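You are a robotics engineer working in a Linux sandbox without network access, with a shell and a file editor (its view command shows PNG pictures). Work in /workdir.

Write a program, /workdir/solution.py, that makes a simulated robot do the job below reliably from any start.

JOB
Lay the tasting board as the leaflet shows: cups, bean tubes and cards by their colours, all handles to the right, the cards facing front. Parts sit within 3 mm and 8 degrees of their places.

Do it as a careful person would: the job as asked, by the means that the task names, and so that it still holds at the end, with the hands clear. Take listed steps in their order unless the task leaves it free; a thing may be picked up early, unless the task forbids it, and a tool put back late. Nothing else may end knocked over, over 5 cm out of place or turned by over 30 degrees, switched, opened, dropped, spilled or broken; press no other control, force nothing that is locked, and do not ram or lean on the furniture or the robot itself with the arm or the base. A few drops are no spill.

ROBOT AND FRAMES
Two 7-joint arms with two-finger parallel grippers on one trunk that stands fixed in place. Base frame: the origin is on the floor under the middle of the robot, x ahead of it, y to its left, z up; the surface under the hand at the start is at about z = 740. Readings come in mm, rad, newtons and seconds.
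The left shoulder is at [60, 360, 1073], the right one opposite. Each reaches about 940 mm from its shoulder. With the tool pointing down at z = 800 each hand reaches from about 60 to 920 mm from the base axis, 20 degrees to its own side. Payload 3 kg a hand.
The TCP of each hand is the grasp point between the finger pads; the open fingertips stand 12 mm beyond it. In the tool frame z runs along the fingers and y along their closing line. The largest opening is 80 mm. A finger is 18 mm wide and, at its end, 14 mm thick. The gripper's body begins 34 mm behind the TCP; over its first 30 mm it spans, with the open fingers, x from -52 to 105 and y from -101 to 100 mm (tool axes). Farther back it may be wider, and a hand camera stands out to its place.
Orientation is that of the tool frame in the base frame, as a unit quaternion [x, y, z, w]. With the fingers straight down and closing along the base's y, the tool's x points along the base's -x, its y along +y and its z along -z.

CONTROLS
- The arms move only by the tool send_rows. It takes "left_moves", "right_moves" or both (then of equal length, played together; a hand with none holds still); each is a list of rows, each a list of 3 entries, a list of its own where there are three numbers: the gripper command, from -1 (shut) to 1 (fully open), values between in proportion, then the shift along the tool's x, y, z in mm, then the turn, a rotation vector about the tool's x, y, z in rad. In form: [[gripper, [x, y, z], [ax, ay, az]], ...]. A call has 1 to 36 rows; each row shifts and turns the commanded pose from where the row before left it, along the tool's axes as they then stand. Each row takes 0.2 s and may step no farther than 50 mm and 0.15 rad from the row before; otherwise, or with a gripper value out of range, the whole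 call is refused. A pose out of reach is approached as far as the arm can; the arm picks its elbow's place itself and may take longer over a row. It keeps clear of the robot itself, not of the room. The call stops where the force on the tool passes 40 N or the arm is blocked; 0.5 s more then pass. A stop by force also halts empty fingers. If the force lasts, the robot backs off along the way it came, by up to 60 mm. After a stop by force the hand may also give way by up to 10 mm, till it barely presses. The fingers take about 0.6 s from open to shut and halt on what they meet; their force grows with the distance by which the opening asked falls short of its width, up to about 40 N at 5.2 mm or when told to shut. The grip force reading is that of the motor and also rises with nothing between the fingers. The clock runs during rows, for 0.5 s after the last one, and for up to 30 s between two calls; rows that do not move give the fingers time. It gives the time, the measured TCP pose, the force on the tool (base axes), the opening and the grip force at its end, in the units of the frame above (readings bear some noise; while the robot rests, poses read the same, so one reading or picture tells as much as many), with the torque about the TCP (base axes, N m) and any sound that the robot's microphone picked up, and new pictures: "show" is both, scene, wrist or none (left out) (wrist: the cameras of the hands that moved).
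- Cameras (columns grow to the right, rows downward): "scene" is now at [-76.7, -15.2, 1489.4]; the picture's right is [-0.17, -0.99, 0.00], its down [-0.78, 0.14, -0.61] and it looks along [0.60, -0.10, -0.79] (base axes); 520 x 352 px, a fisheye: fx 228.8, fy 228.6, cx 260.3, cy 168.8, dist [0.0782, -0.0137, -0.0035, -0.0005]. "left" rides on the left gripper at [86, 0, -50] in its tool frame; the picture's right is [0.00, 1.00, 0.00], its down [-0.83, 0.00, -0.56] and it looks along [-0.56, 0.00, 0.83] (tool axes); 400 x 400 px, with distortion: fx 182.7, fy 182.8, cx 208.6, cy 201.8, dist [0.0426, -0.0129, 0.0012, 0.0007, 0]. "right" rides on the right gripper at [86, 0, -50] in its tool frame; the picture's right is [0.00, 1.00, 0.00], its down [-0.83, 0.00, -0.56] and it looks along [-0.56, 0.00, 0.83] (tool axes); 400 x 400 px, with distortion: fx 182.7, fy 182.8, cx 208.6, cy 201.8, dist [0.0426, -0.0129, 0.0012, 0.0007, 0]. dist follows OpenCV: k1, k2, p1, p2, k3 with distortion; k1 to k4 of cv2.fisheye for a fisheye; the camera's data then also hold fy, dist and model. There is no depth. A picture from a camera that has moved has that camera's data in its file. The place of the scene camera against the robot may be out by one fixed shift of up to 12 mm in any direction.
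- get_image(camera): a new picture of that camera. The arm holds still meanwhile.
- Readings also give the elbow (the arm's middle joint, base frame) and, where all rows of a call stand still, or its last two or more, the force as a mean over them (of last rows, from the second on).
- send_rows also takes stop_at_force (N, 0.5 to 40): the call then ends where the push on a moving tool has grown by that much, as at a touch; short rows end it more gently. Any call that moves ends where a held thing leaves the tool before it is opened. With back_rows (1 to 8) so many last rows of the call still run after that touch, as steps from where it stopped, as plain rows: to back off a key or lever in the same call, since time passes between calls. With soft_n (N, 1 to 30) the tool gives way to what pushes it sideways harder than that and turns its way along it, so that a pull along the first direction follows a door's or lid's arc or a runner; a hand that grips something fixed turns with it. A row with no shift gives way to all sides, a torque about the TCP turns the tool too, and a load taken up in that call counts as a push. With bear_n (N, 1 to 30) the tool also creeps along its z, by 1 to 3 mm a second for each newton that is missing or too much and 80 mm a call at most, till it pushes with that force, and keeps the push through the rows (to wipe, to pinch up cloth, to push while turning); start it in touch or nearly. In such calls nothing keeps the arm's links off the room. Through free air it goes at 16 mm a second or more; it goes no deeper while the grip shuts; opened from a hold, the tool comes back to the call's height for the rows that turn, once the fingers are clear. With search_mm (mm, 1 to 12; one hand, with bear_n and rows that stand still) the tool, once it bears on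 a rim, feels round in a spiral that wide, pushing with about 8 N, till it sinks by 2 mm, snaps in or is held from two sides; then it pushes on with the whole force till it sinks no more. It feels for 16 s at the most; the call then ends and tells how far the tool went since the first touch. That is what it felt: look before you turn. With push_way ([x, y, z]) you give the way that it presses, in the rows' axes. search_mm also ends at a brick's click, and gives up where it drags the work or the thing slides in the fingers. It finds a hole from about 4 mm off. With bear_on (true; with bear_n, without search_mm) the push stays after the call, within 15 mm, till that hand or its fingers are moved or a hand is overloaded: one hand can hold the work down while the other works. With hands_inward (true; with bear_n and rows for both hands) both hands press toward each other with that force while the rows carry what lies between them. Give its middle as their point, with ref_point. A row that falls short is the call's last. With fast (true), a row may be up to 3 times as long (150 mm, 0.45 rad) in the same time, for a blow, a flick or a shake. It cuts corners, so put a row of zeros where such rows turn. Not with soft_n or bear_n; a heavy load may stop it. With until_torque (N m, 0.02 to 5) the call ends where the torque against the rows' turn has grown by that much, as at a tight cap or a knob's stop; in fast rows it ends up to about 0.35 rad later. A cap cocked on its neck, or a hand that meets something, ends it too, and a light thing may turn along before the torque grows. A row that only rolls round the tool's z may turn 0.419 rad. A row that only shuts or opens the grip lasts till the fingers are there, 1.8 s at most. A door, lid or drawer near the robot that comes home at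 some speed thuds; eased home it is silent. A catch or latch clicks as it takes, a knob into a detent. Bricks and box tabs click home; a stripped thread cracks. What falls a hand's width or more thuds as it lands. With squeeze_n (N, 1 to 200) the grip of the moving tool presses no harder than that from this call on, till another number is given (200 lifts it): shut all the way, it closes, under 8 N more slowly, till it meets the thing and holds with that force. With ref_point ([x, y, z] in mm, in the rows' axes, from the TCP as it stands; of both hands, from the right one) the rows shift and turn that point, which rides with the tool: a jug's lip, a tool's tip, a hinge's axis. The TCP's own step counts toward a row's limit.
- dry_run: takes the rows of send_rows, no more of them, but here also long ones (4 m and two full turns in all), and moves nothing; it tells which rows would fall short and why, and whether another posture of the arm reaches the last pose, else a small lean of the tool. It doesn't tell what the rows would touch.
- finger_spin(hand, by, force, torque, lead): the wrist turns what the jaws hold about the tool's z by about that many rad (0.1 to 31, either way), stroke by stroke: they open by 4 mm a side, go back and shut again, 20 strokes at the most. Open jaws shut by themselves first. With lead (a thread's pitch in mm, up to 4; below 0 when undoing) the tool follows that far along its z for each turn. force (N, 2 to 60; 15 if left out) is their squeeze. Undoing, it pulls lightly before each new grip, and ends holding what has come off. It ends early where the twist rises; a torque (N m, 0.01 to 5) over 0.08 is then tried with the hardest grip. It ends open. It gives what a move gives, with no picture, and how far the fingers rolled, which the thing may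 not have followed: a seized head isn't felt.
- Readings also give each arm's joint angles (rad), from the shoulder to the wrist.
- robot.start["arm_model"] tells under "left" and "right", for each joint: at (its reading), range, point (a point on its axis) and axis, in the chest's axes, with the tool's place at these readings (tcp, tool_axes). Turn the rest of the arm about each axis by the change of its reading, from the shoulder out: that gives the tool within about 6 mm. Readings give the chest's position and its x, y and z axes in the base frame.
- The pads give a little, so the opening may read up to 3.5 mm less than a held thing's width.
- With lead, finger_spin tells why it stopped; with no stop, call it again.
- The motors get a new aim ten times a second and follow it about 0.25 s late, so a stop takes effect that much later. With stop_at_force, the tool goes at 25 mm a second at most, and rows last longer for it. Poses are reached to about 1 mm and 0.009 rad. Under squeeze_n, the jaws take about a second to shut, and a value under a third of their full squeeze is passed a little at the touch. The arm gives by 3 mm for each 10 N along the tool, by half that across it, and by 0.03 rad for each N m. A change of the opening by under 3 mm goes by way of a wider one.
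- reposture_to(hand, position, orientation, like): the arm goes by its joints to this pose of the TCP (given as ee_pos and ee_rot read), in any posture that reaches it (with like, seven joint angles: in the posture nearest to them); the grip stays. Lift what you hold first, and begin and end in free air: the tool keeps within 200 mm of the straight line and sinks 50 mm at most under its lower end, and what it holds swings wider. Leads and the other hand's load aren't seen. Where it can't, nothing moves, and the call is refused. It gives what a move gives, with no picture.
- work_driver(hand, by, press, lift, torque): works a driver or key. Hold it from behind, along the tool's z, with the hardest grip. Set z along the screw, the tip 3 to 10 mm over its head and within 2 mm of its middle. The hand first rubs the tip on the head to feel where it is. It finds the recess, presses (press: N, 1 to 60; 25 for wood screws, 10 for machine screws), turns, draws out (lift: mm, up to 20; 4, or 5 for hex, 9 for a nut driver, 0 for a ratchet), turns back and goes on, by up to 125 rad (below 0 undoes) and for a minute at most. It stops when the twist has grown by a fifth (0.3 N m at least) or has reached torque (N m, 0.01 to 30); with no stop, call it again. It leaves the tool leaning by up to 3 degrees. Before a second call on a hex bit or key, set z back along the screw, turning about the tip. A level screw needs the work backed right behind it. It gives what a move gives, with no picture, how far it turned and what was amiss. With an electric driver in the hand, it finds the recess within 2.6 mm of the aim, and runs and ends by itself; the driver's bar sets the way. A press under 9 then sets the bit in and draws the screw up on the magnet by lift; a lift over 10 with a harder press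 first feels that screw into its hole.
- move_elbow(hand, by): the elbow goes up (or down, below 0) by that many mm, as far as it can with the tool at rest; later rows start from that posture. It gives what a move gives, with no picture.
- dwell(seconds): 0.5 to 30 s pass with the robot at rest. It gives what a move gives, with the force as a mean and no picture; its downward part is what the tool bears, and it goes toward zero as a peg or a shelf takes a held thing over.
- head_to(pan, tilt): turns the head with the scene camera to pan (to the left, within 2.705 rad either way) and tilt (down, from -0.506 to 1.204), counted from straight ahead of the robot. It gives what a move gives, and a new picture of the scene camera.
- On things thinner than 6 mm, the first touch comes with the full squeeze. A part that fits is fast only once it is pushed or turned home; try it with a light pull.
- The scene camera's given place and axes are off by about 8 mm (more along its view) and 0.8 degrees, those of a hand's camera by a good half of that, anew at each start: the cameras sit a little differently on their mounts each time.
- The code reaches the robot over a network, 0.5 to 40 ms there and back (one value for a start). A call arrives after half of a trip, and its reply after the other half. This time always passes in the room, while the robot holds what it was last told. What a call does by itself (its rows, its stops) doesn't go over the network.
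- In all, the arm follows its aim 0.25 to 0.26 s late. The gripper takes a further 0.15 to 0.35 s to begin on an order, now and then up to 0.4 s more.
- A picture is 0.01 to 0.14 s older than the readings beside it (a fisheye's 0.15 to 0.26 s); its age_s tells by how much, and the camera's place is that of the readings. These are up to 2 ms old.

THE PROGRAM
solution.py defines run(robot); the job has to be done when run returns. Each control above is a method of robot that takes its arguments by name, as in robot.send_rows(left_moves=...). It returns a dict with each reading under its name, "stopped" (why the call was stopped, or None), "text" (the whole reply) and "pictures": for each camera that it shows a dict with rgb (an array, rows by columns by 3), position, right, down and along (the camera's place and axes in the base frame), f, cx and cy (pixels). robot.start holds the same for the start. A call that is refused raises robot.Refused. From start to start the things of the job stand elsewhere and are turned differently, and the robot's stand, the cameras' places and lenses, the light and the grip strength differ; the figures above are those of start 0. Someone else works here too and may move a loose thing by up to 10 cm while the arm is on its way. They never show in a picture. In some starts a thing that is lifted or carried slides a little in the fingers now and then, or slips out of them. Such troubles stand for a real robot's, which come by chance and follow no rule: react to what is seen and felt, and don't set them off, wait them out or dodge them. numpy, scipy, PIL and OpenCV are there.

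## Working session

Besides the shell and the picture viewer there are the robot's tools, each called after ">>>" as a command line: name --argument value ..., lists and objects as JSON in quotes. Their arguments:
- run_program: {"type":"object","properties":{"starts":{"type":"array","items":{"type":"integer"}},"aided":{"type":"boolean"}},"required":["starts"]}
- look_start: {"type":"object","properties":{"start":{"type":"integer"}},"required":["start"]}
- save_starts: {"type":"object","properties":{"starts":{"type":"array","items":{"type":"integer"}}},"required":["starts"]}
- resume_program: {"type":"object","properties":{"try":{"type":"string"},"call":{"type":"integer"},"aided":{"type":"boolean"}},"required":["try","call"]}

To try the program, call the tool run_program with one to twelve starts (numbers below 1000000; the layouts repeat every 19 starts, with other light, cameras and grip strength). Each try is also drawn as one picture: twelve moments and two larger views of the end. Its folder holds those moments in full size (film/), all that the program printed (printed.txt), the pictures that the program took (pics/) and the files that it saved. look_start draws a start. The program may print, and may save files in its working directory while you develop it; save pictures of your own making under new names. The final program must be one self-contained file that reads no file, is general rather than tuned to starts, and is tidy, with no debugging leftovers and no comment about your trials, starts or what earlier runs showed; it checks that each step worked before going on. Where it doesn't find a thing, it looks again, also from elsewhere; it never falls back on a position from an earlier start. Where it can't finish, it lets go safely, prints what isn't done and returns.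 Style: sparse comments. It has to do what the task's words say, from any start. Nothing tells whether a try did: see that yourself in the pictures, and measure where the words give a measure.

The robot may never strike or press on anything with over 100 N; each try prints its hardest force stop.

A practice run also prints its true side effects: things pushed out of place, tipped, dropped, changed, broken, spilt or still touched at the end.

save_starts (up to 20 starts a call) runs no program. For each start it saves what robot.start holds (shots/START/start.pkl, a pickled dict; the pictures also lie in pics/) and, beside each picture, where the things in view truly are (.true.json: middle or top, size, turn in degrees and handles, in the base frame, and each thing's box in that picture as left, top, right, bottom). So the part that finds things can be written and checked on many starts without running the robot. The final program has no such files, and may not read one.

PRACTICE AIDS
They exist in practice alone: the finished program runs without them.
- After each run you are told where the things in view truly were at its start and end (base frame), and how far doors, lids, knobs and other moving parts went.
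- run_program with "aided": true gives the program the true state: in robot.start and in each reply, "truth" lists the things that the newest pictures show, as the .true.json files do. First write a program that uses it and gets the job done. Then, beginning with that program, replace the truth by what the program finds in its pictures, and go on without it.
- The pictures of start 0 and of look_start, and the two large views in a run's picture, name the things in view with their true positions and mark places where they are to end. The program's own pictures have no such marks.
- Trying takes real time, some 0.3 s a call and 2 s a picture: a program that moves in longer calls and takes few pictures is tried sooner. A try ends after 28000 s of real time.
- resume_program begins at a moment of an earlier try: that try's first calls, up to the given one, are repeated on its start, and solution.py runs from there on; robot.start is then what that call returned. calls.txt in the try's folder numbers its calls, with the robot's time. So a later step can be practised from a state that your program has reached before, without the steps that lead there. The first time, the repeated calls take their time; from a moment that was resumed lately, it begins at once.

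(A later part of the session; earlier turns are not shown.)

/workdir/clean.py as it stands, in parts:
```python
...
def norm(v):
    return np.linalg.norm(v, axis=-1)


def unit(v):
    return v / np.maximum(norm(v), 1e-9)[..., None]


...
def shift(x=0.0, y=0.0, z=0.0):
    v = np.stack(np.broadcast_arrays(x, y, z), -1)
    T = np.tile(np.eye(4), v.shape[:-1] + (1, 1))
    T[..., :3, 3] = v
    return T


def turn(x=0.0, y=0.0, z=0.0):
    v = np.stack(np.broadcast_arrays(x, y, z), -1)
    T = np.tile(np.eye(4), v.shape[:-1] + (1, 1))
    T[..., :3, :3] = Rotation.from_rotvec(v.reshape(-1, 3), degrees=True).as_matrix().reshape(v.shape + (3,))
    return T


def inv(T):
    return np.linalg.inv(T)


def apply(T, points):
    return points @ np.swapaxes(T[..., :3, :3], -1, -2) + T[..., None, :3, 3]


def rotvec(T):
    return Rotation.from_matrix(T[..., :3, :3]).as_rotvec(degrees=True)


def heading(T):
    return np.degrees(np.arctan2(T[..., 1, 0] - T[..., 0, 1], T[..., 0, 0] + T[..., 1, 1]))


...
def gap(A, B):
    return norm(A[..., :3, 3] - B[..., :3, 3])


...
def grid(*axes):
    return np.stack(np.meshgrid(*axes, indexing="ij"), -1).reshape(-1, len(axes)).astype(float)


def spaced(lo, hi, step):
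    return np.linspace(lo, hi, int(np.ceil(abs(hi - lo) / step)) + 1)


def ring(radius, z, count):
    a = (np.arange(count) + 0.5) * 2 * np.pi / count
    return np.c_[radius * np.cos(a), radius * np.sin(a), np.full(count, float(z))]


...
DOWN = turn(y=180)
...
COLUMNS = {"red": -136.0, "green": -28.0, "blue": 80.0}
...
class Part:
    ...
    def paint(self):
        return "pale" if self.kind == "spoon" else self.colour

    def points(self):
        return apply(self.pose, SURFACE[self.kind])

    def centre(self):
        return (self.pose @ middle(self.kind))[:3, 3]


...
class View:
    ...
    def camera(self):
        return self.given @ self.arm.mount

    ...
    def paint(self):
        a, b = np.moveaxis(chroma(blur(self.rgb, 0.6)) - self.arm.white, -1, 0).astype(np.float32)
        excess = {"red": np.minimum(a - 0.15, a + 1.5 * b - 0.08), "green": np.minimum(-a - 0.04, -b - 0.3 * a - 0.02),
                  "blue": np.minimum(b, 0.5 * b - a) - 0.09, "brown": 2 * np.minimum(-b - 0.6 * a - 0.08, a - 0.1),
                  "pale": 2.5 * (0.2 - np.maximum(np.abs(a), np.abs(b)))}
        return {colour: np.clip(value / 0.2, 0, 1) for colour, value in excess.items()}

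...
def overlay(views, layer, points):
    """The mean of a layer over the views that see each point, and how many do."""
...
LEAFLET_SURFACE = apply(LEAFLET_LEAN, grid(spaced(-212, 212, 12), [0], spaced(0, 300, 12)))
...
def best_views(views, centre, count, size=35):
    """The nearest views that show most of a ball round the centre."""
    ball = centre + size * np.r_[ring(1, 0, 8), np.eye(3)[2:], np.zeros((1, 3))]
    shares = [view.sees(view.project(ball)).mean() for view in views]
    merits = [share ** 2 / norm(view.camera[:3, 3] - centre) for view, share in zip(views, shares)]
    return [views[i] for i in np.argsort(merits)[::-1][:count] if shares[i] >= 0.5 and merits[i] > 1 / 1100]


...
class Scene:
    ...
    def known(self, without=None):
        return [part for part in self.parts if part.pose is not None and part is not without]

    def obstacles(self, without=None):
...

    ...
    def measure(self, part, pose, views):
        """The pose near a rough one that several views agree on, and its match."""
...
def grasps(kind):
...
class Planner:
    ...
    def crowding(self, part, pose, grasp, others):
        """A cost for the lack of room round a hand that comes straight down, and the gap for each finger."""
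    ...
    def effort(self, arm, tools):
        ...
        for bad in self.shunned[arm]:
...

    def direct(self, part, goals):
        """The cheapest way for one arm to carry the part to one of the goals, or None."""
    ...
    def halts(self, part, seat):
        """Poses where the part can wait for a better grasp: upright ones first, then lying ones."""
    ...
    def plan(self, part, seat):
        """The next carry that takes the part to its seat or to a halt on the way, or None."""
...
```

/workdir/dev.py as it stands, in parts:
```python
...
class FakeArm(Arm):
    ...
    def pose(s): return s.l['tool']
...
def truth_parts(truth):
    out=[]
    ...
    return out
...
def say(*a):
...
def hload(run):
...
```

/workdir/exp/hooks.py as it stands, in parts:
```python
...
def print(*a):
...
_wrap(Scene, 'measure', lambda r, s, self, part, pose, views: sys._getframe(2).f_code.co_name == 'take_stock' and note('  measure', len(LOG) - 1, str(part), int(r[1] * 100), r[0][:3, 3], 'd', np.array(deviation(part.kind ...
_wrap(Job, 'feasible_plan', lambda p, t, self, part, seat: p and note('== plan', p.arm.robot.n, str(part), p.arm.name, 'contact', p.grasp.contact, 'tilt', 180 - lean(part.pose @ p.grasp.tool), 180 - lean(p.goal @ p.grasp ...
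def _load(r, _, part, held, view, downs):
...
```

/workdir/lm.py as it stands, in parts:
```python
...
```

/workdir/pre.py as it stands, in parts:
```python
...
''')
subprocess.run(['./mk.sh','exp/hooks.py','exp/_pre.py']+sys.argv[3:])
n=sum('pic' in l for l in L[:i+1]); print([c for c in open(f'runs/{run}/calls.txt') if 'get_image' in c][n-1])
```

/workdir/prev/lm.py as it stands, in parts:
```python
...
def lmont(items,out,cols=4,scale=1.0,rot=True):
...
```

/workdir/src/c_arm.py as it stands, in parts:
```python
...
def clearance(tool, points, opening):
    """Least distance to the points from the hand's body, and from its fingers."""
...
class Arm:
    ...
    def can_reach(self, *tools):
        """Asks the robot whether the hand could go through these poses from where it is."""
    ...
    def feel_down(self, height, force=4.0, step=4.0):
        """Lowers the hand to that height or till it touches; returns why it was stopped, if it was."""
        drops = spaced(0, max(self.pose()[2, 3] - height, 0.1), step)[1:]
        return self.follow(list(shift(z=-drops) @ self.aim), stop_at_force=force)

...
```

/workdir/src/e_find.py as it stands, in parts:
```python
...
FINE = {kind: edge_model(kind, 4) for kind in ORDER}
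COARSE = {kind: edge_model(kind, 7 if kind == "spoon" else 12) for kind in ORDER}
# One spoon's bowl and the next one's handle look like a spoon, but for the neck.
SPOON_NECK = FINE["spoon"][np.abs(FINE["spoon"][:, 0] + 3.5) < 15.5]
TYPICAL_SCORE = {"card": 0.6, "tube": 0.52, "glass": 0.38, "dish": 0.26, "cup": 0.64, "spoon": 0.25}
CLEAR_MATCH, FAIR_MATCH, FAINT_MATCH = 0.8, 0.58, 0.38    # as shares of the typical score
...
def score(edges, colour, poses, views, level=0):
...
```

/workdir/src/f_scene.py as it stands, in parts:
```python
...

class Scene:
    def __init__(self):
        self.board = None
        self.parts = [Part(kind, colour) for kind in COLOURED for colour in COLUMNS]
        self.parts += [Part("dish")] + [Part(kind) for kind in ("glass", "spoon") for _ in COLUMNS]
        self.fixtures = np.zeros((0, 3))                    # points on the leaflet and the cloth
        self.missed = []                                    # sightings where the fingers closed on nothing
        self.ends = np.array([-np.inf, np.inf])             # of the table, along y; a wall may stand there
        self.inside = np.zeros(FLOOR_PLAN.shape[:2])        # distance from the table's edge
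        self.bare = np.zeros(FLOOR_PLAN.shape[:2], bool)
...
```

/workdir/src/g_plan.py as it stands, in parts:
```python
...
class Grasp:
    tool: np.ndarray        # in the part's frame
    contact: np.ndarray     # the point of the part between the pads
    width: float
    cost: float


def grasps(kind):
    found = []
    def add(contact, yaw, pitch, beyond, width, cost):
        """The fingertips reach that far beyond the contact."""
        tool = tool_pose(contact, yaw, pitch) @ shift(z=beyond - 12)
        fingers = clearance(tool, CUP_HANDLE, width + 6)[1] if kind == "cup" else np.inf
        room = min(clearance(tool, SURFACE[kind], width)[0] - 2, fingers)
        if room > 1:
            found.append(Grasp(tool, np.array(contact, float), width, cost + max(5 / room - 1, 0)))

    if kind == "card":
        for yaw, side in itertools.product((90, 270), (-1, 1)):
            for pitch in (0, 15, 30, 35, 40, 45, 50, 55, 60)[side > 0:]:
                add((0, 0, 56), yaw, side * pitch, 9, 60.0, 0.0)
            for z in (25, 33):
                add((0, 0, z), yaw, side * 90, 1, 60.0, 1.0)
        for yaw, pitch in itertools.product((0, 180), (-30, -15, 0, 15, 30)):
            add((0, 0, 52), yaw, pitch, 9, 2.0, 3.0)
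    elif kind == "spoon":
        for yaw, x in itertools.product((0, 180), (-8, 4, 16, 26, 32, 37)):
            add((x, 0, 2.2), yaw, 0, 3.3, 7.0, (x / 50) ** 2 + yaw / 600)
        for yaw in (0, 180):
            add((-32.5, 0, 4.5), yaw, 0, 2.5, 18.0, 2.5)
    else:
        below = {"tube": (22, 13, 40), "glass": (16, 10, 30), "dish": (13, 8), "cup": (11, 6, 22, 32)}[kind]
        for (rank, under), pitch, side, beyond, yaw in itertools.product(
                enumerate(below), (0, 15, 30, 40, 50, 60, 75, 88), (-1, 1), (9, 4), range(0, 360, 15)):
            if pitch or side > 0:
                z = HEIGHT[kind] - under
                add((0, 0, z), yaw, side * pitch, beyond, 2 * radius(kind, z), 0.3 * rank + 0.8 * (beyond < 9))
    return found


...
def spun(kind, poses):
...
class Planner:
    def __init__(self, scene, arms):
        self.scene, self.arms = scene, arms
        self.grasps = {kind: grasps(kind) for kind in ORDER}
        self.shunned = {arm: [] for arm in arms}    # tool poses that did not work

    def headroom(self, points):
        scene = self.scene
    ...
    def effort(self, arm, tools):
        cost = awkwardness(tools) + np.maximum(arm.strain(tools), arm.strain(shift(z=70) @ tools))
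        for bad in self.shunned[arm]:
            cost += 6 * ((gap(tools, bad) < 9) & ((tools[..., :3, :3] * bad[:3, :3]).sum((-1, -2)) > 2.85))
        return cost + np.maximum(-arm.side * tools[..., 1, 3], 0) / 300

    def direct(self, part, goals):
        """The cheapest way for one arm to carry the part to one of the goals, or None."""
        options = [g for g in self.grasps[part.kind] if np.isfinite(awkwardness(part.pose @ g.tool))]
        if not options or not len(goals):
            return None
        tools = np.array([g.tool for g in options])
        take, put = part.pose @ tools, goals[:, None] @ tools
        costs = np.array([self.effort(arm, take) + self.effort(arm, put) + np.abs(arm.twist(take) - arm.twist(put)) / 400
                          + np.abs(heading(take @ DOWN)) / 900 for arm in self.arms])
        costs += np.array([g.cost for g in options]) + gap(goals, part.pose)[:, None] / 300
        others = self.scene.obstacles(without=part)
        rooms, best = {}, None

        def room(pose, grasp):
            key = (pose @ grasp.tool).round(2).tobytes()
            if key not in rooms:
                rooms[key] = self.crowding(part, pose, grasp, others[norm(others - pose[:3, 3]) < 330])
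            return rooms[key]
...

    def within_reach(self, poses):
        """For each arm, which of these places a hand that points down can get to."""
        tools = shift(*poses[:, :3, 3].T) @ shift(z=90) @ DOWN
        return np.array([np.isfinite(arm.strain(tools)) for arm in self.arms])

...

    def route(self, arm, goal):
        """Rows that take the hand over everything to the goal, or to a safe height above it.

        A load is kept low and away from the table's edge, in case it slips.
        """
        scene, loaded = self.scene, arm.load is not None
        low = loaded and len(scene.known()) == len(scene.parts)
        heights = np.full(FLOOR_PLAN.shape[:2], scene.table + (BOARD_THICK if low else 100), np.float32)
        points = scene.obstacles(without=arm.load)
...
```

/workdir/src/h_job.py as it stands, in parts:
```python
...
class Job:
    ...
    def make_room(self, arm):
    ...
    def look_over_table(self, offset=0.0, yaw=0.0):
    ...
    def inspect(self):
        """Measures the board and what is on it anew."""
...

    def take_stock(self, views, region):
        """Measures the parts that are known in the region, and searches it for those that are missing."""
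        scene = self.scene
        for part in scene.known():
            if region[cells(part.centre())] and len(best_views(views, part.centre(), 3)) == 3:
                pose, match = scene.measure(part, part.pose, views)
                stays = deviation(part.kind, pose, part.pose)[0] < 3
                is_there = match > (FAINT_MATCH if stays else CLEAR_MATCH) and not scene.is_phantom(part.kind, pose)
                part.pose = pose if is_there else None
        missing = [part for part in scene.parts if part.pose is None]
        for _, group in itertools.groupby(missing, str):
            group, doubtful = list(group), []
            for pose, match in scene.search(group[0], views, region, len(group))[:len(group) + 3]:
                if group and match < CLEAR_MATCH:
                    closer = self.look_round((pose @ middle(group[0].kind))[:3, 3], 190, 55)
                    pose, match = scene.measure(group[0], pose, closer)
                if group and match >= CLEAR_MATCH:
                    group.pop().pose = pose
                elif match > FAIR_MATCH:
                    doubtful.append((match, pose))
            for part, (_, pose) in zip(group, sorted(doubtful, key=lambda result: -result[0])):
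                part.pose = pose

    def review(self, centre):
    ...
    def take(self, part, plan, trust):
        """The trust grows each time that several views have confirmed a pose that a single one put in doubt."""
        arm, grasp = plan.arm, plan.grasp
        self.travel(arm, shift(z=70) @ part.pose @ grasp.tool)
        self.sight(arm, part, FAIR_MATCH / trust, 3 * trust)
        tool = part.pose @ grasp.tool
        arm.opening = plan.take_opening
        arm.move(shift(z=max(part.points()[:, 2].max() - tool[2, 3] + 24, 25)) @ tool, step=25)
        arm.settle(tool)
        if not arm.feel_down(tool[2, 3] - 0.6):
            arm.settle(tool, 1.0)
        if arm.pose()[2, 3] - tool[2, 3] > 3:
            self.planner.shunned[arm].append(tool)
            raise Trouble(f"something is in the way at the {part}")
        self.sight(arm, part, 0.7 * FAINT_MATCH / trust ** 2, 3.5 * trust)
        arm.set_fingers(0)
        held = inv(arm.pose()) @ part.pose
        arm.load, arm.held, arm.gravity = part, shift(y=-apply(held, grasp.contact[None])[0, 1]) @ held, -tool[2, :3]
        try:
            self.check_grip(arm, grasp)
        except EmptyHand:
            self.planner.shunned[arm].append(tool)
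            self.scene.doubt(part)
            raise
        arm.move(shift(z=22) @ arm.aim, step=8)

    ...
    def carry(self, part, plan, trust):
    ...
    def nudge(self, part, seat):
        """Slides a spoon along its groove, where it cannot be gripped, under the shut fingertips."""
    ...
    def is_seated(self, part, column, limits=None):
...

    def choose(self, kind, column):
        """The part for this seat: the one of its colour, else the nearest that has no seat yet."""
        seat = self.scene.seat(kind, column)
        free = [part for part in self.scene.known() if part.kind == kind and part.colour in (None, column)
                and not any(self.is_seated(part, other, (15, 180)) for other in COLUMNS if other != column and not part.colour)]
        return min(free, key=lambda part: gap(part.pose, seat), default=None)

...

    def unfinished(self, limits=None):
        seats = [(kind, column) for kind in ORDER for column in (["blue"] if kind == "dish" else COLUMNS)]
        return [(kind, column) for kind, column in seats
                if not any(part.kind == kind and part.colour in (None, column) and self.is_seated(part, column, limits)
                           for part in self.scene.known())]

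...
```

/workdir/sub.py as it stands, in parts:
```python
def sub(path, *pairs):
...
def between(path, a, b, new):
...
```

View /workdir/v/m.png

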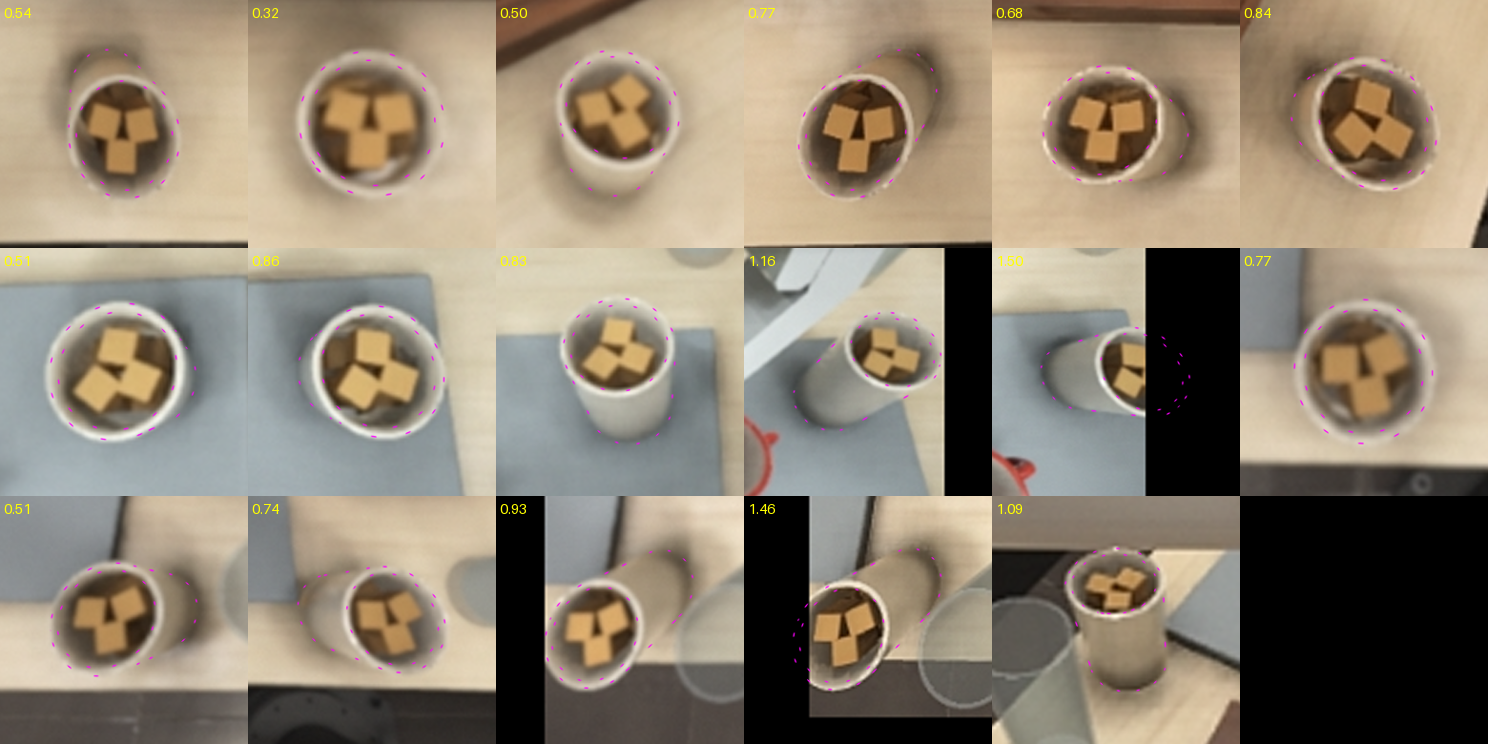

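```bash
cd /workdir && export OMP_NUM_THREADS=1; awk '/plan .* red tube/{f=1} f' runs/025_start27/trace.txt | grep -E "^(==|!!|   down|   sight|  search|  measure.*red tube)" | grep -v "^!! some"| cut -c1-125 | head -34; cat > t_q.py <<'E'
from dev import *
L,arms,sc=hload('025_start27')
I=[i for i,l in enumerate(L) if l['tag']=='take' and norm(l['tool'][:2,3]-(522,-298))<60]
print(I)
lmont([(f'{i} {L[i]["tag"]}',L[i]['pic']['rgb']) for i in (I[0]-1,I[0]-3,I[0],I[1])],'v/m.png',4,1.0)
E
python t_q.py
```

```text
== plan 136 red tube right contact [0.0, 0.0, 64.0] tilt 0.0 0.0 cost 1.7 seat shun 0 took 0.3 real 322
   sight 46 red tube m 85 d [0.3, 0.0]
   down -0.3 [0.1, 0.4] 
   sight 47 red tube m 74 d [0.1, 0.0]
!! the right hand holds nothing
!! the right arm stopped: stopped in row 15 (right hand): the held thing left the tool; the commanded pose is now the measure
  measure 52 red tube 4 [530.3, -241.8, 791.6] d [1.4, 0.0]
  search red tube [(73, 544, -336, 759, 89)] 4 s
  measure 57 red tube 82 [545.2, -334.9, 758.6] d [0.4, 1.0]
== plan 171 red tube right contact [0.0, 0.0, 64.0] tilt 15.0 15.0 cost 1.9 HALT shun 0 took 3.2 real 363
   sight 58 red tube m 81 d [0.4, 0.0]
   down 10.3 [0.4, 0.5] stop
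  measure 63 red tube 83 [541.5, -337.2, 758.6] d [1.6, 3.6]
== plan 191 red tube right contact [0.0, 0.0, 64.0] tilt 2.0 2.0 cost 1.7 HALT shun 1 took 3.9 real 386
   sight 64 red tube m 59 d [0.5, 0.6]
   down 6.0 [0.1, -0.1] stop
  measure 69 red tube 78 [543.0, -336.3, 758.6] d [0.6, 1.4]
== plan 211 red tube right contact [0.0, 0.0, 46.0] tilt 2.0 2.0 cost 2.3 HALT shun 2 took 6.2 real 413
   sight 70 red tube m 67 d [0.4, 0.6]
   down 6.4 [1.0, 0.3] stop
  measure 75 red tube 78 [547.6, -333.3, 758.6] d [2.1, 4.3]
== plan 234 red tube right contact [0.0, 0.0, 46.0] tilt 2.0 2.0 cost 2.4 HALT shun 3 took 4.5 real 440
   sight 76 red tube m 74 d [0.5, 0.6]
   down 6.6 [0.3, -0.5] stop
  measure 81 red tube 81 [547.6, -333.3, 758.6] d [0.1, 0.3]
== plan 255 red tube right contact [0.0, 0.0, 46.0] tilt 30.0 30.0 cost 3.8 HALT shun 4 took 2.1 real 466
   sight 82 red tube m 73 d [0.5, 0.8]
   down 10.0 [-0.3, -0.2] stop
  measure 87 red tube 80 [547.8, -333.3, 758.6] d [0.2, 0.3]
== plan 279 red tube left contact [0.0, 0.0, 64.0] tilt 15.0 15.0 cost 3.2 HALT shun 5 took 4.5 real 493
   sight 88 red tube m 52 d [1.1, 1.1]
   down 12.2 [0.6, 1.2] stop
  measure 93 red tube 79 [547.1, -333.8, 758.6] d [0.3, 0.6]
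== plan 302 red tube left contact [0.0, 0.0, 64.0] tilt 15.0 15.0 cost 3.6 HALT shun 6 took 4.6 real 522
[34, 35, 58, 64, 70, 76, 82, 88, 94, 100, 106, 172, 178, 184, 190, 196, 202, 208, 214, 220]Traceback (most recent call last):
  File "/workdir/t_q.py", line 5, in <module>
    lmont([(f'{i} {L[i]["tag"]}',L[i]['pic']['rgb']) for i in (I[0]-1,I[0]-3,I[0],I[1])],'v/m.png',4,1.0)
                                 ~~~~^^^^^^^
  File "/workdir/dev.py", line 56, in __missing__
    a=arms[l['hand']]; a.l=l; l['view']=View(l['pic'],a); return l['view']
           ~^^^^^^^^
  File "/workdir/dev.py", line 56, in __missing__
    a=arms[l['hand']]; a.l=l; l['view']=View(l['pic'],a); return l['view']
           ~^^^^^^^^
  File "/workdir/dev.py", line 56, in __missing__
    a=arms[l['hand']]; a.l=l; l['view']=View(l['pic'],a); return l['view']
           ~^^^^^^^^
  [Previous line repeated 996 more times]
RecursionError: maximum recursion depth exceeded
```

```bash
cd /workdir && export OMP_NUM_THREADS=1; sed -i 's/(I\[0\]-1,I\[0\]-3,I\[0\],I\[1\])/(57,55,58,70)/' t_q.py; python t_q.py
```

```text
[34, 35, 58, 64, 70, 76, 82, 88, 94, 100, 106, 172, 178, 184, 190, 196, 202, 208, 214, 220]
```

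View /workdir/v/m.png

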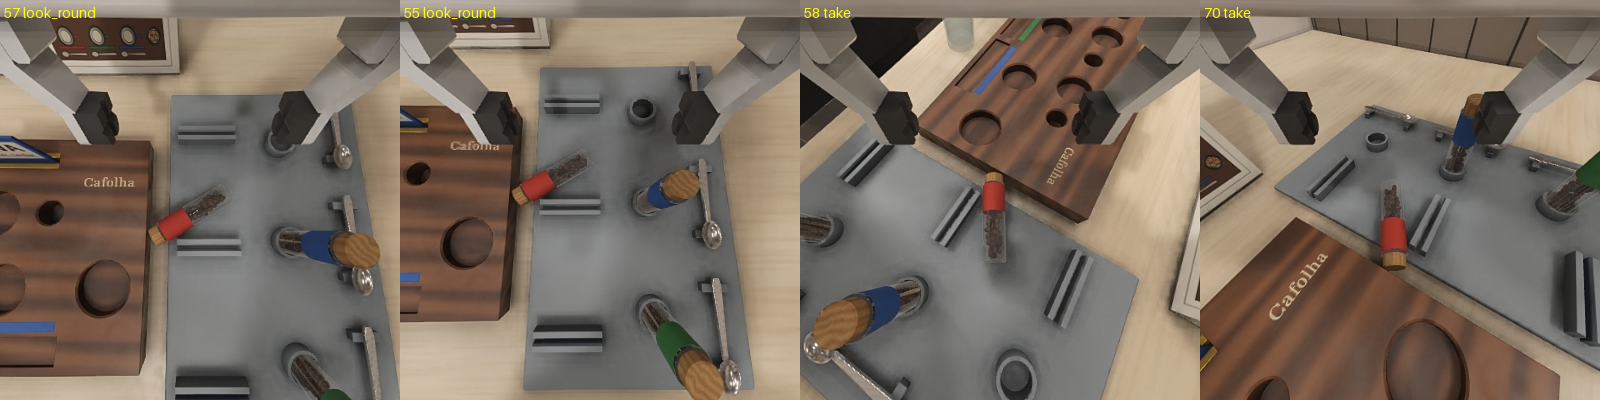

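```bash
cd /workdir && export OMP_NUM_THREADS=1; grep -E "^(== plan .* spoon|  search spoon)" runs/025_start32/trace.txt | cut -c1-150; cat > t_q2.py <<'E'
from dev import *
L,arms,sc=hload('025_start32')
for p,(k,c,T) in zip(sc.parts,L[-1]['parts']): p.pose=T
P=Planner(sc,list(arms.values())); say('leaflet',sc.fixtures[-len(LEAFLET_SURFACE):][[0,25,-26]])
p=[p for p in sc.known() if p.kind=='spoon' and p.pose[1,3]<-200][0]; others=sc.obstacles(without=p)
for col in COLUMNS:
    seat=sc.seat('spoon',col); say(col,seat[:3,3])
    for roll in (0,6,12,-6):
        goal=shift(z=2.5+.3*abs(roll))@seat@turn(x=roll)
        for g in P.grasps['spoon']:
            tool=goal@g.tool
            if g.contact[0]==37: say('  ',roll,int(heading(tool@DOWN)),'fix',clearance(tool,sc.fixtures,7)[0],'parts',np.array(clearance(tool,others[len(sc.fixtures):],7)),np.array([P.effort(a,tool[None])[0] for a in P.arms]))
E
python t_q2.py | head -30;  python -c "
from dev import *
L,arms,sc=hload('025_start32')
I=[i for i,l in enumerate(L) if l['tag']=='put' and l['load'][0]=='spoon']+[i for i,l in enumerate(L) if l['tag']=='inspect'][:6:2]
lmont([(f'{i} {L[i][\"tag\"]}',L[i]['pic']['rgb']) for i in I[:4]],'v/m.png',4,1.0)"
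```

```text
  search spoon [(117, 592, -307, 755, 0), (98, 474, -302, 755, 0), (95, 356, -297, 755, 0)] 13 s
== plan 421 spoon right contact [37.0, 0.0, 2.2] tilt 0.0 0.0 cost 5.7 seat shun 0 took 4.2 real 679
== plan 434 spoon right contact [37.0, 0.0, 2.2] tilt 0.0 0.0 cost 5.7 seat shun 0 took 0.5 real 691
leaflet [[689.1, 297.5, 745.4], [839.0, 300.4, 1005.2], [697.5, -126.5, 745.4]]
red [634.8, -5.5, 760.7]
   0 97 fix 1.4 parts [3.8, 11.6] [2.3, 0.1]
   0 -82 fix 1.4 parts [3.8, 11.6] [0.0, 1.6]
   6 97 fix 0.0 parts [9.2, 13.0] [2.5, 0.4]
   6 -82 fix 0.0 parts [9.2, 13.0] [0.3, 1.8]
   12 97 fix 0.0 parts [15.0, 15.5] [3.2, 1.2]
   12 -82 fix 0.0 parts [15.0, 15.5] [1.1, 2.6]
   -6 97 fix 9.0 parts [0.0, 8.9] [2.7, 0.4]
   -6 -82 fix 9.0 parts [0.0, 8.9] [0.3, 1.9]
green [620.7, 101.6, 760.7]
   0 97 fix 9.0 parts [3.3, 0.0] [1.7, 0.5]
   0 -82 fix 9.0 parts [3.3, 0.0] [0.0, 2.5]
   6 97 fix 2.7 parts [8.7, 0.0] [1.9, 0.9]
   6 -82 fix 2.7 parts [8.7, 0.0] [0.3, 2.9]
   12 97 fix 0.0 parts [14.9, 0.2] [2.6, 2.3]
   12 -82 fix 0.0 parts [14.9, 0.2] [1.1, 4.2]
   -6 97 fix 19.7 parts [0.0, 0.0] [2.0, 0.7]
   -6 -82 fix 19.7 parts [0.0, 0.0] [0.3, 2.9]
blue [606.5, 208.7, 760.7]
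   0 97 fix 18.9 parts [3.9, 11.6] [1.0, inf]
   0 -82 fix 18.9 parts [3.9, 11.6] [0.0, inf]
   6 97 fix 10.9 parts [9.3, 13.2] [1.3, inf]
   6 -82 fix 10.9 parts [9.3, 13.2] [0.3, inf]
   12 97 fix 4.0 parts [15.1, 15.8] [2.0, inf]
   12 -82 fix 4.0 parts [15.1, 15.8] [1.1, inf]
   -6 97 fix 23.0 parts [0.0, 9.0] [1.3, inf]
   -6 -82 fix 23.0 parts [0.0, 9.0] [0.3, inf]
```

View /workdir/v/m.png

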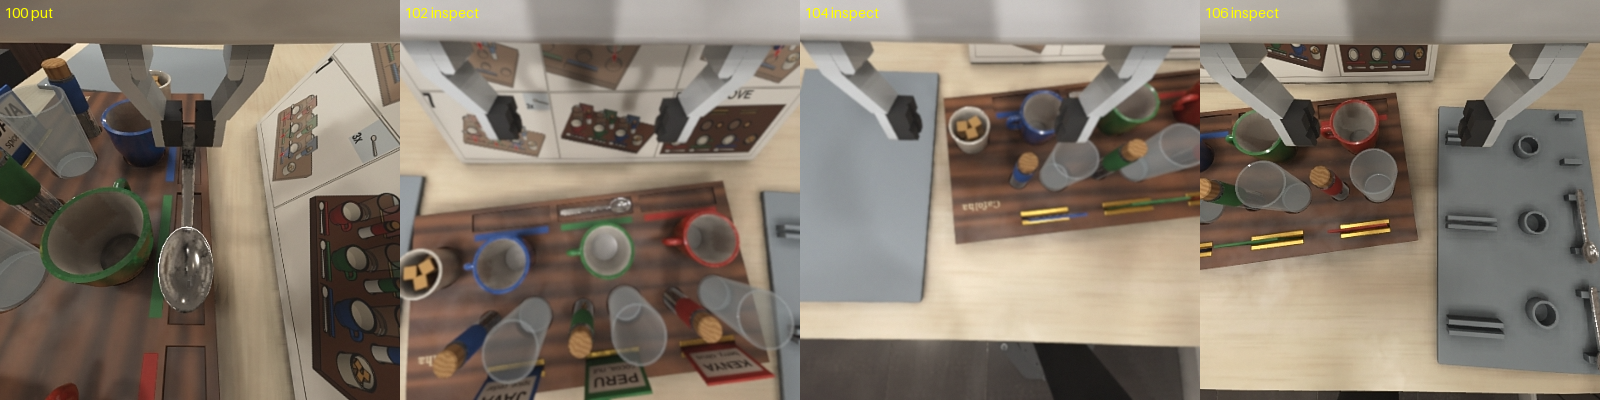

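```bash
cd /workdir && export OMP_NUM_THREADS=1; cat > t_q2.py <<'E'
from dev import *
L,arms,sc=hload('025_start32')
for p,(k,c,T) in zip(sc.parts,L[-1]['parts']): p.pose=T
P=Planner(sc,list(arms.values()))
for p in [p for p in sc.known() if p.kind=='spoon' and p.pose[1,3]<-200]:
  for col in ('red','blue'):
    seat=sc.seat('spoon',col); t=time.time(); pl=P.plan(p,seat); say(p.pose[:3,3],col,pl and (pl.arm.name,pl.goal[:3,3].round().tolist(),round(pl.cost,1)),time.time()-t)
h=P.halts(p,seat)[0]; say(len(h),h[::12,:3,3])
f=P.direct(p,h); say(f and (f.arm.name,f.goal[:3,3],f.cost))
if f:
    p.pose=f.goal; others=sc.obstacles(without=p)
    for g in P.grasps['spoon'][:6]: say(g.contact,P.crowding(p,p.pose,g,others),[P.effort(a,(p.pose@g.tool)[None])[0] for a in P.arms])
E
python t_q2.py
```

```text
[355.8, -296.7, 755.2] red None 1.3
[355.8, -296.7, 755.2] blue ('left', [607.0, 209.0, 765.0], np.float64(4.8)) 0.0
[475.0, -301.7, 755.2] red None 1.2
[475.0, -301.7, 755.2] blue None 0.5
120 [[388.0, -68.0, 739.2], [380.0, 4.0, 739.2], [484.0, -384.0, 739.2], [368.0, 120.0, 739.2], [696.0, -196.0, 739.2], [412.0, -380.0, 739.2], [556.0, -388.0, 739.2], [696.0, -268.0, 739.2], [364.0, 192.0, 739.2], [340.0, -380.0, 739.2]]
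('right', array([ 484.        , -384.        ,  739.20397909]), np.float64(0.3216594390709088))
[-8.0, 0.0, 2.2] (0, np.float64(8.0)) [np.float64(inf), np.float64(0.0)]
[4.0, 0.0, 2.2] (0, np.float64(8.0)) [np.float64(inf), np.float64(0.0)]
[16.0, 0.0, 2.2] (0, np.float64(8.0)) [np.float64(inf), np.float64(0.0)]
[26.0, 0.0, 2.2] (0, np.float64(8.0)) [np.float64(inf), np.float64(0.0)]
[32.0, 0.0, 2.2] (0, np.float64(8.0)) [np.float64(inf), np.float64(0.0)]
[37.0, 0.0, 2.2] (0, np.float64(8.0)) [np.float64(inf), np.float64(0.0)]
```

```bash
cd /workdir && export OMP_NUM_THREADS=1; cat > t_q.py <<'E'
from dev import *
def sugar(pose,views,z):
    facing=[v for v in views if unit(v.camera[:3,3]-pose[:3,3])@pose[:3,2]>0.6]
    if not facing: return -1
    b,c=overlay(facing,lambda v:v.paint['brown'],apply(pose,ring(9,z,8))); return int(100*b.mean())
for run in sorted(glob.glob('runs/018*')+glob.glob('runs/020*')+glob.glob('runs/025*')):
    run=run[5:]; L,arms,sc=hload(run)
    V=[l['view'] for l in L if l['tag'] in('find_board','look_over_table')][:30]; w=[]
    p=[p for l in L[:36] if l.get('truth') for p in truth_parts(l['truth']) if p.kind=='dish'][0]
    T,m=sc.measure(p,p.pose,V); bv=best_views(V,p.centre(),6); w+=[int(m*100),[sugar(T,bv,z) for z in (30,36,41)]]
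    V=[l['view'] for l in L if l['tag']=='inspect'][:6]
    if V:
        T,m=sc.measure(p,sc.seat('dish','blue'),V); bv=best_views(V,T[:3,3],6); w+=[int(m*100),len(bv),[sugar(T,bv,z) for z in (30,36,41)],[sugar(sc.seat(k,'green'),V,36) for k in('cup','glass','tube')]]
    say(run,*w)
E
python t_q.py
```

```text
Traceback (most recent call last):
  File "/workdir/t_q.py", line 9, in <module>
    p=[p for l in L[:36] if l.get('truth') for p in truth_parts(l['truth']) if p.kind=='dish'][0]
      ~~~~~~~~~~~~~~~~~~~~~~~~~~~~~~~~~~~~~~~~~~~~~~~~~~~~~~~~~~~~~~~~~~~~~~~~~~~~~~~~~~~~~~~~^^^
IndexError: list index out of range
```

```bash
cd /workdir && export OMP_NUM_THREADS=1; sed -i "s/^    p=\[p for l in L\[:36\].*/    p=Part('dish',None,[T for l in L[33:45] for k,c,T in l.get('parts',[]) if k=='dish' and T is not None][0] if '30' not in run else shift(501,-56,740))/" t_q.py; python t_q.py
```

```text
018_start12 108 [75, 99, 98] 118 4 [91, 99, 93] [0, 0, 14]
018_start17 91 [83, 100, 89] 155 5 [95, 98, 91] [0, 0, 14]
018_start22 113 [73, 99, 96] 111 4 [87, 99, 94] [0, 0, 11]
018_start9 100 [87, 97, 96] 167 6 [94, 99, 98] [0, 0, 0]
020_start19 90 [64, 99, 96] 146 4 [95, 100, 92] [0, 2, 15]
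020_start20 102 [89, 99, 94] 165 4 [89, 96, 93] [0, 5, 10]
020_start21 132 [70, 98, 86] 62 4 [80, 95, 96] [0, 5, 12]
020_start23 105 [86, 99, 98] 156 4 [92, 99, 92] [0, 6, 9]
020_start24 113 [84, 93, 90] 142 4 [92, 98, 91] [0, 7, 10]
020_start26 128 [94, 97, 93] 117 4 [95, 96, 94] [0, 0, 0]
025_start27 101 [83, 97, 93] 169 4 [90, 98, 95] [0, 4, 8]
025_start29 107 [88, 92, 84] 65 4 [84, 99, 93] [0, 4, 9]
025_start30 68 [99, 99, 99] 10 4 [0, 0, 0] [0, 7, 4]
025_start32 98 [90, 99, 98] 111 4 [87, 98, 93] [0, 0, 5]
025_start40 113 [81, 100, 94] 143 4 [89, 98, 94] [0, 4, 9]
025_start42 104 [83, 98, 93] 156 4 [94, 99, 92] [0, 2, 9]
```

```bash
cd /workdir && export OMP_NUM_THREADS=1 && python - <<'E'
from sub import *
sub('src/f_scene.py','''        if kind == "spoon":
            match = min(match, 0.15 + 2 * score(SPOON_NECK, None, rest[None], views)[0] / TYPICAL_SCORE[kind])
        return rest, match
''','''        return rest, match * telltale(kind, rest, views)
''','''class Scene:
''','''def telltale(kind, pose, views):
    """A factor on the match, for what a true part shows and its look-alikes lack."""
    if kind == "spoon":
        # One spoon's bowl and the next one's handle look like a spoon, but for the neck.
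        neck = FINE[kind][np.abs(FINE[kind][:, 0] + 4) < 15.5]
        return np.clip(0.2 + 2 * score(neck, None, pose[None], views)[0] / TYPICAL_SCORE[kind], 0, 1)
    if kind == "dish":
        facing = [view for view in views if unit(view.camera[:3, 3] - pose[:3, 3]) @ pose[:3, 2] > 0.5]
        return 0.25 + overlay(facing, lambda view: view.paint["brown"], apply(pose, ring(9, 36, 8)))[0].mean() if facing else 0.6
    return 1.0


class Scene:
''')
for f in ('src/d_view.py','src/e_find.py'):
    if 'SPOON_NECK =' in open(f).read(): between(f,"# One spoon's bowl","TYPICAL_SCORE =","")
sub('src/c_arm.py','''        drops = spaced(0, max(self.pose()[2, 3] - height, 0.1), step)[1:]
''','''        way = max(self.pose()[2, 3] - height, 0.1)
        quick = max(way - 5, 0)
        drops = np.r_[spaced(0, quick, step)[1:], spaced(quick, way, 1.3)[1:]]
''','"""Lowers the hand to that height or till it touches; returns why it was stopped, if it was."""','"""Lowers the hand to that height or till it touches, slowly at the end; returns why it was stopped, if it was."""')
sub('src/g_plan.py','''    width: float
    cost: float


def grasps''','''    beyond: float           # how far the fingertips reach past it
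    width: float
    cost: float


def grasps''','''        """The fingertips reach that far beyond the contact."""
''','',"Grasp(tool, np.array(contact, float), width,","Grasp(tool, np.array(contact, float), beyond, width,",
'"tube": (22, 13, 40)','"tube": (22, 13, 40, 62)',
'''# tool poses that did not work
''','''# tool poses that did not work
        self.blocked = []                           # and those where the fingers met something
''','''        return cost + np.maximum(-arm.side''','''        for bad in self.blocked:
            cost += 6 * ((gap(tools @ shift(z=8), bad @ shift(z=8)) < 12) & (np.abs(tools[..., :3, 1] @ bad[:3, 1]) > 0.9))
        return cost + np.maximum(-arm.side''',
'''    def direct(self, part, goals):
        """The cheapest way for one arm to carry the part to one of the goals, or None."""''','''    def direct(self, part, goals, tolls):
        """The cheapest way for one arm to carry the part to one of the goals, each with its toll, or None."""''',
"gap(goals, part.pose)[:, None] / 300","(tolls + gap(goals, part.pose) / 300)[:, None]")
between('src/g_plan.py',"    def within_reach(","    def route(",'''    def onward(self, kind, halts, goals):
        """For each halt, the least effort of going on from there to a goal."""
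        tools = np.array([g.tool for g in self.grasps[kind]])
        least = np.full(len(halts), np.inf)
        for arm in self.arms:
            put = self.effort(arm, goals[:, None] @ tools).min(0)
            usable = np.isfinite(put)
            least = np.minimum(least, (self.effort(arm, halts[:, None] @ tools[usable]) + put[usable]).min(1, initial=np.inf))
        return least

    def plan(self, part, seat, with_halts):
        """The next carry that takes the part to its seat or to a halt on the way, or None."""
        goals, tolls = spun(part.kind, seat[None]), 0.0
        if part.kind == "spoon":
            roll, drop = grid((0, -2, 3, 6), (0, 2, 4)).T
            goals, tolls = shift(z=2.5 + 0.3 * np.abs(roll) + drop) @ seat @ turn(x=roll), drop / 1.6
        best = self.direct(part, goals, tolls)
        if best is not None:
            best.rest = seat if part.kind == "spoon" else best.goal
        if not with_halts or best is not None and best.cost < 9:
            return best
        start = part.pose
        for halts in self.halts(part, seat):
            ahead = self.onward(part.kind, halts, goals)
            for _ in range(8):
                first = self.direct(part, halts, ahead)
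                if first is None:
                    break
                part.pose = first.goal
                second = self.direct(part, goals, tolls)
                part.pose = start
                if second is not None:
                    return first if best is None or first.cost + second.cost < best.cost else best
                ahead[(gap(halts, first.goal) < 50) & ((halts[:, :3, :3] * first.goal[:3, :3]).sum((1, 2)) > 2.4)] = np.inf
            if best is not None:
                break
            goals, tolls = np.r_[goals, halts], 0.0
        return best

''')
sub('src/h_job.py','''        if arm.pose()[2, 3] - tool[2, 3] > 3:
            self.planner.shunned[arm].append(tool)
''','''        if arm.pose()[2, 3] - tool[2, 3] > max(grasp.beyond - 2, 3):
            self.planner.blocked.append(tool)
''','''    def take_stock(self, views, region):
        """Measures the parts that are known in the region, and searches it for those that are missing."""
''','''    def take_stock(self, views, region):
        """Measures the parts that are known in the region, and searches it for those that are missing.

        A doubtful find counts only if the whole table shows nothing better.
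        """
''',"                elif match > FAIR_MATCH:\n","                elif match > FAIR_MATCH and region is scene.open:\n")
between('src/h_job.py',"    def choose(self","    def unfinished(",'''    def candidates(self, kind, column):
        """The parts that may go to this seat, nearest first; one that is already near it is the only one."""
        seat = self.scene.seat(kind, column)
        free = [part for part in self.scene.known() if part.kind == kind and part.colour in (None, column)
                and not any(self.is_seated(part, other, (15, 180)) for other in COLUMNS if other != column and not part.colour)]
        free.sort(key=lambda part: gap(part.pose, seat))
        return free[:1] if free and gap(free[0].pose, seat) < 60 else free

    def feasible_plan(self, part, seat, with_halts):
        for _ in range(8):
            plan = self.planner.plan(part, seat, with_halts)
            if plan is None:
                break
            take, put = part.pose @ plan.grasp.tool, plan.goal @ plan.grasp.tool
            way = shift(z=70) @ take, take, shift(z=40) @ take, shift(z=40) @ put, put, shift(z=70) @ put
            self.make_room(plan.arm)
            if plan.arm.can_reach(*way):
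                return plan
            self.planner.shunned[plan.arm].append(put if plan.arm.can_reach(*way[:3]) else take)
        return None

    def choose(self, parts, seat):
        """The first of the parts that can go straight to the seat, else the first that can get there at all."""
        for with_halts, part in itertools.product((False, True)[len(parts) == 1:], parts):
            plan = self.feasible_plan(part, seat, with_halts)
            if plan is not None and (with_halts or plan.cost < 9):
                return part, plan
        return None, None

    def lay(self, kind, column):
        searches, trust = 0, 1.0
        for _ in range(10):
            parts, seat = self.candidates(kind, column), self.scene.seat(kind, column)
            if not parts:
                searches += 1
                if searches > 2:
                    return
                self.take_stock(self.look_over_table(*((50, 25), (-35, -25))[searches - 1]), self.scene.open)
                continue
            if self.is_seated(parts[0], column):
                return
            if kind == "spoon" and self.is_seated(parts[0], column, (7, 9)) and parts[0].points()[:, 2].max() < seat[2, 3] + 6.5:
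                self.nudge(parts[0], seat)
                continue
            part, plan = self.choose(parts, seat)
            if plan is None:
                return print(f"no way was found to move the {parts[0]}")
            before = part.pose
            try:
                self.carry(part, plan, trust)
            except Trouble as why:
                print(why)
                self.review(part.centre())
                if isinstance(why, SeatMissed):
                    self.inspect()
            trust = 1.6 * trust if part.pose is not None and gap(part.pose, before) < 2.5 else 1.0

''')
sub('exp/hooks.py',"lambda p, t, self, part, seat: p and note","lambda p, t, self, part, seat, h: p and note")
E
./mk.sh exp/hooks.py; cat > t_q2.py <<'E'
from dev import *
L,arms,sc=hload('025_start32')
for p,(k,c,T) in zip(sc.parts,L[-1]['parts']): p.pose=T
P=Planner(sc,list(arms.values()))
for p in [p for p in sc.known() if p.kind=='spoon' and p.pose[1,3]<-200]:
  for col in ('red','blue'):
    seat=sc.seat('spoon',col); t=time.time(); pl=P.plan(p,seat,True); say(p.pose[:3,3],col,pl and (pl.arm.name,pl.goal[:3,3].round().tolist(),rotvec(inv(seat)@pl.goal).round().tolist(),float(round(pl.cost,1))),time.time()-t)
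E
python t_q2.py; cat t_p.py
```

```text
1714 solution.py
[355.8, -296.7, 755.2] red ('right', [635.0, -5.0, 765.0], [0.0, 0.0, -0.0], 7.2) 0.3
[355.8, -296.7, 755.2] blue ('left', [607.0, 209.0, 765.0], [6.0, -0.0, -0.0], 4.8) 0.1
[475.0, -301.7, 755.2] red ('right', [635.0, -5.0, 765.0], [0.0, 0.0, -0.0], 6.8) 0.2
[475.0, -301.7, 755.2] blue ('right', [388.0, -68.0, 739.0], [0.0, 0.0, -68.0], 1.0) 0.3
from t_f import *
for run in sys.argv[1:]:
    L,arms,board,views,parts=load(run); sc=scene_of(L,board,views); t=time.time(); w=[]
    for p in parts:
        if p.tilt>20: p.pose=max((sc.measure(p,shift(*p.centre()[:2],740)@turn(z=y)@FALLEN['glass'][0],views) for y in range(0,360,15)),key=lambda r:r[1])[0] if run[-1]=='6' else shift(*p.centre()[:2],740)@turn(z=7)@FALLEN['glass'][0]
    sc.parts=parts; J=Job.__new__(Job); J.arms=list(arms.values()); J.scene=sc; J.planner=Planner(sc,J.arms); t1=time.time()-t
    for kind,col in J.unfinished():
        for k in range(4):
            p=J.choose(kind,col)
            if p is None or J.is_seated(p,col): break
            t=time.time(); pl=J.feasible_plan(p,sc.seat(kind,col))
            if not pl: w.append(f'{kind} NONE'); break
            a=pl.arm; a.aim=p.pose@pl.grasp.tool; a.load=p; a.held=inv(pl.grasp.tool); a.l=dict(width=pl.grasp.width); r=J.planner.route(a,pl.goal@pl.grasp.tool); a.load=None
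            h=max(apply(T@a.held,SURFACE[kind])[:,2].min() for T in r)-764
            w.append(f"{kind}:{a.name[0]}{pl.cost:.1f}/h{h:.0f}"+(f"/t{180-lean(a.aim):.0f},{180-lean(pl.goal@pl.grasp.tool):.0f}" if lean(pl.goal@pl.grasp.tool)<178 or lean(a.aim)<178 else '')+(f"[{time.time()-t:.0f}s]" if time.time()-t>3 else '')); p.pose=pl.rest
    print(run[9:],'%.0fs'%t1,' '.join(w),flush=True)
```

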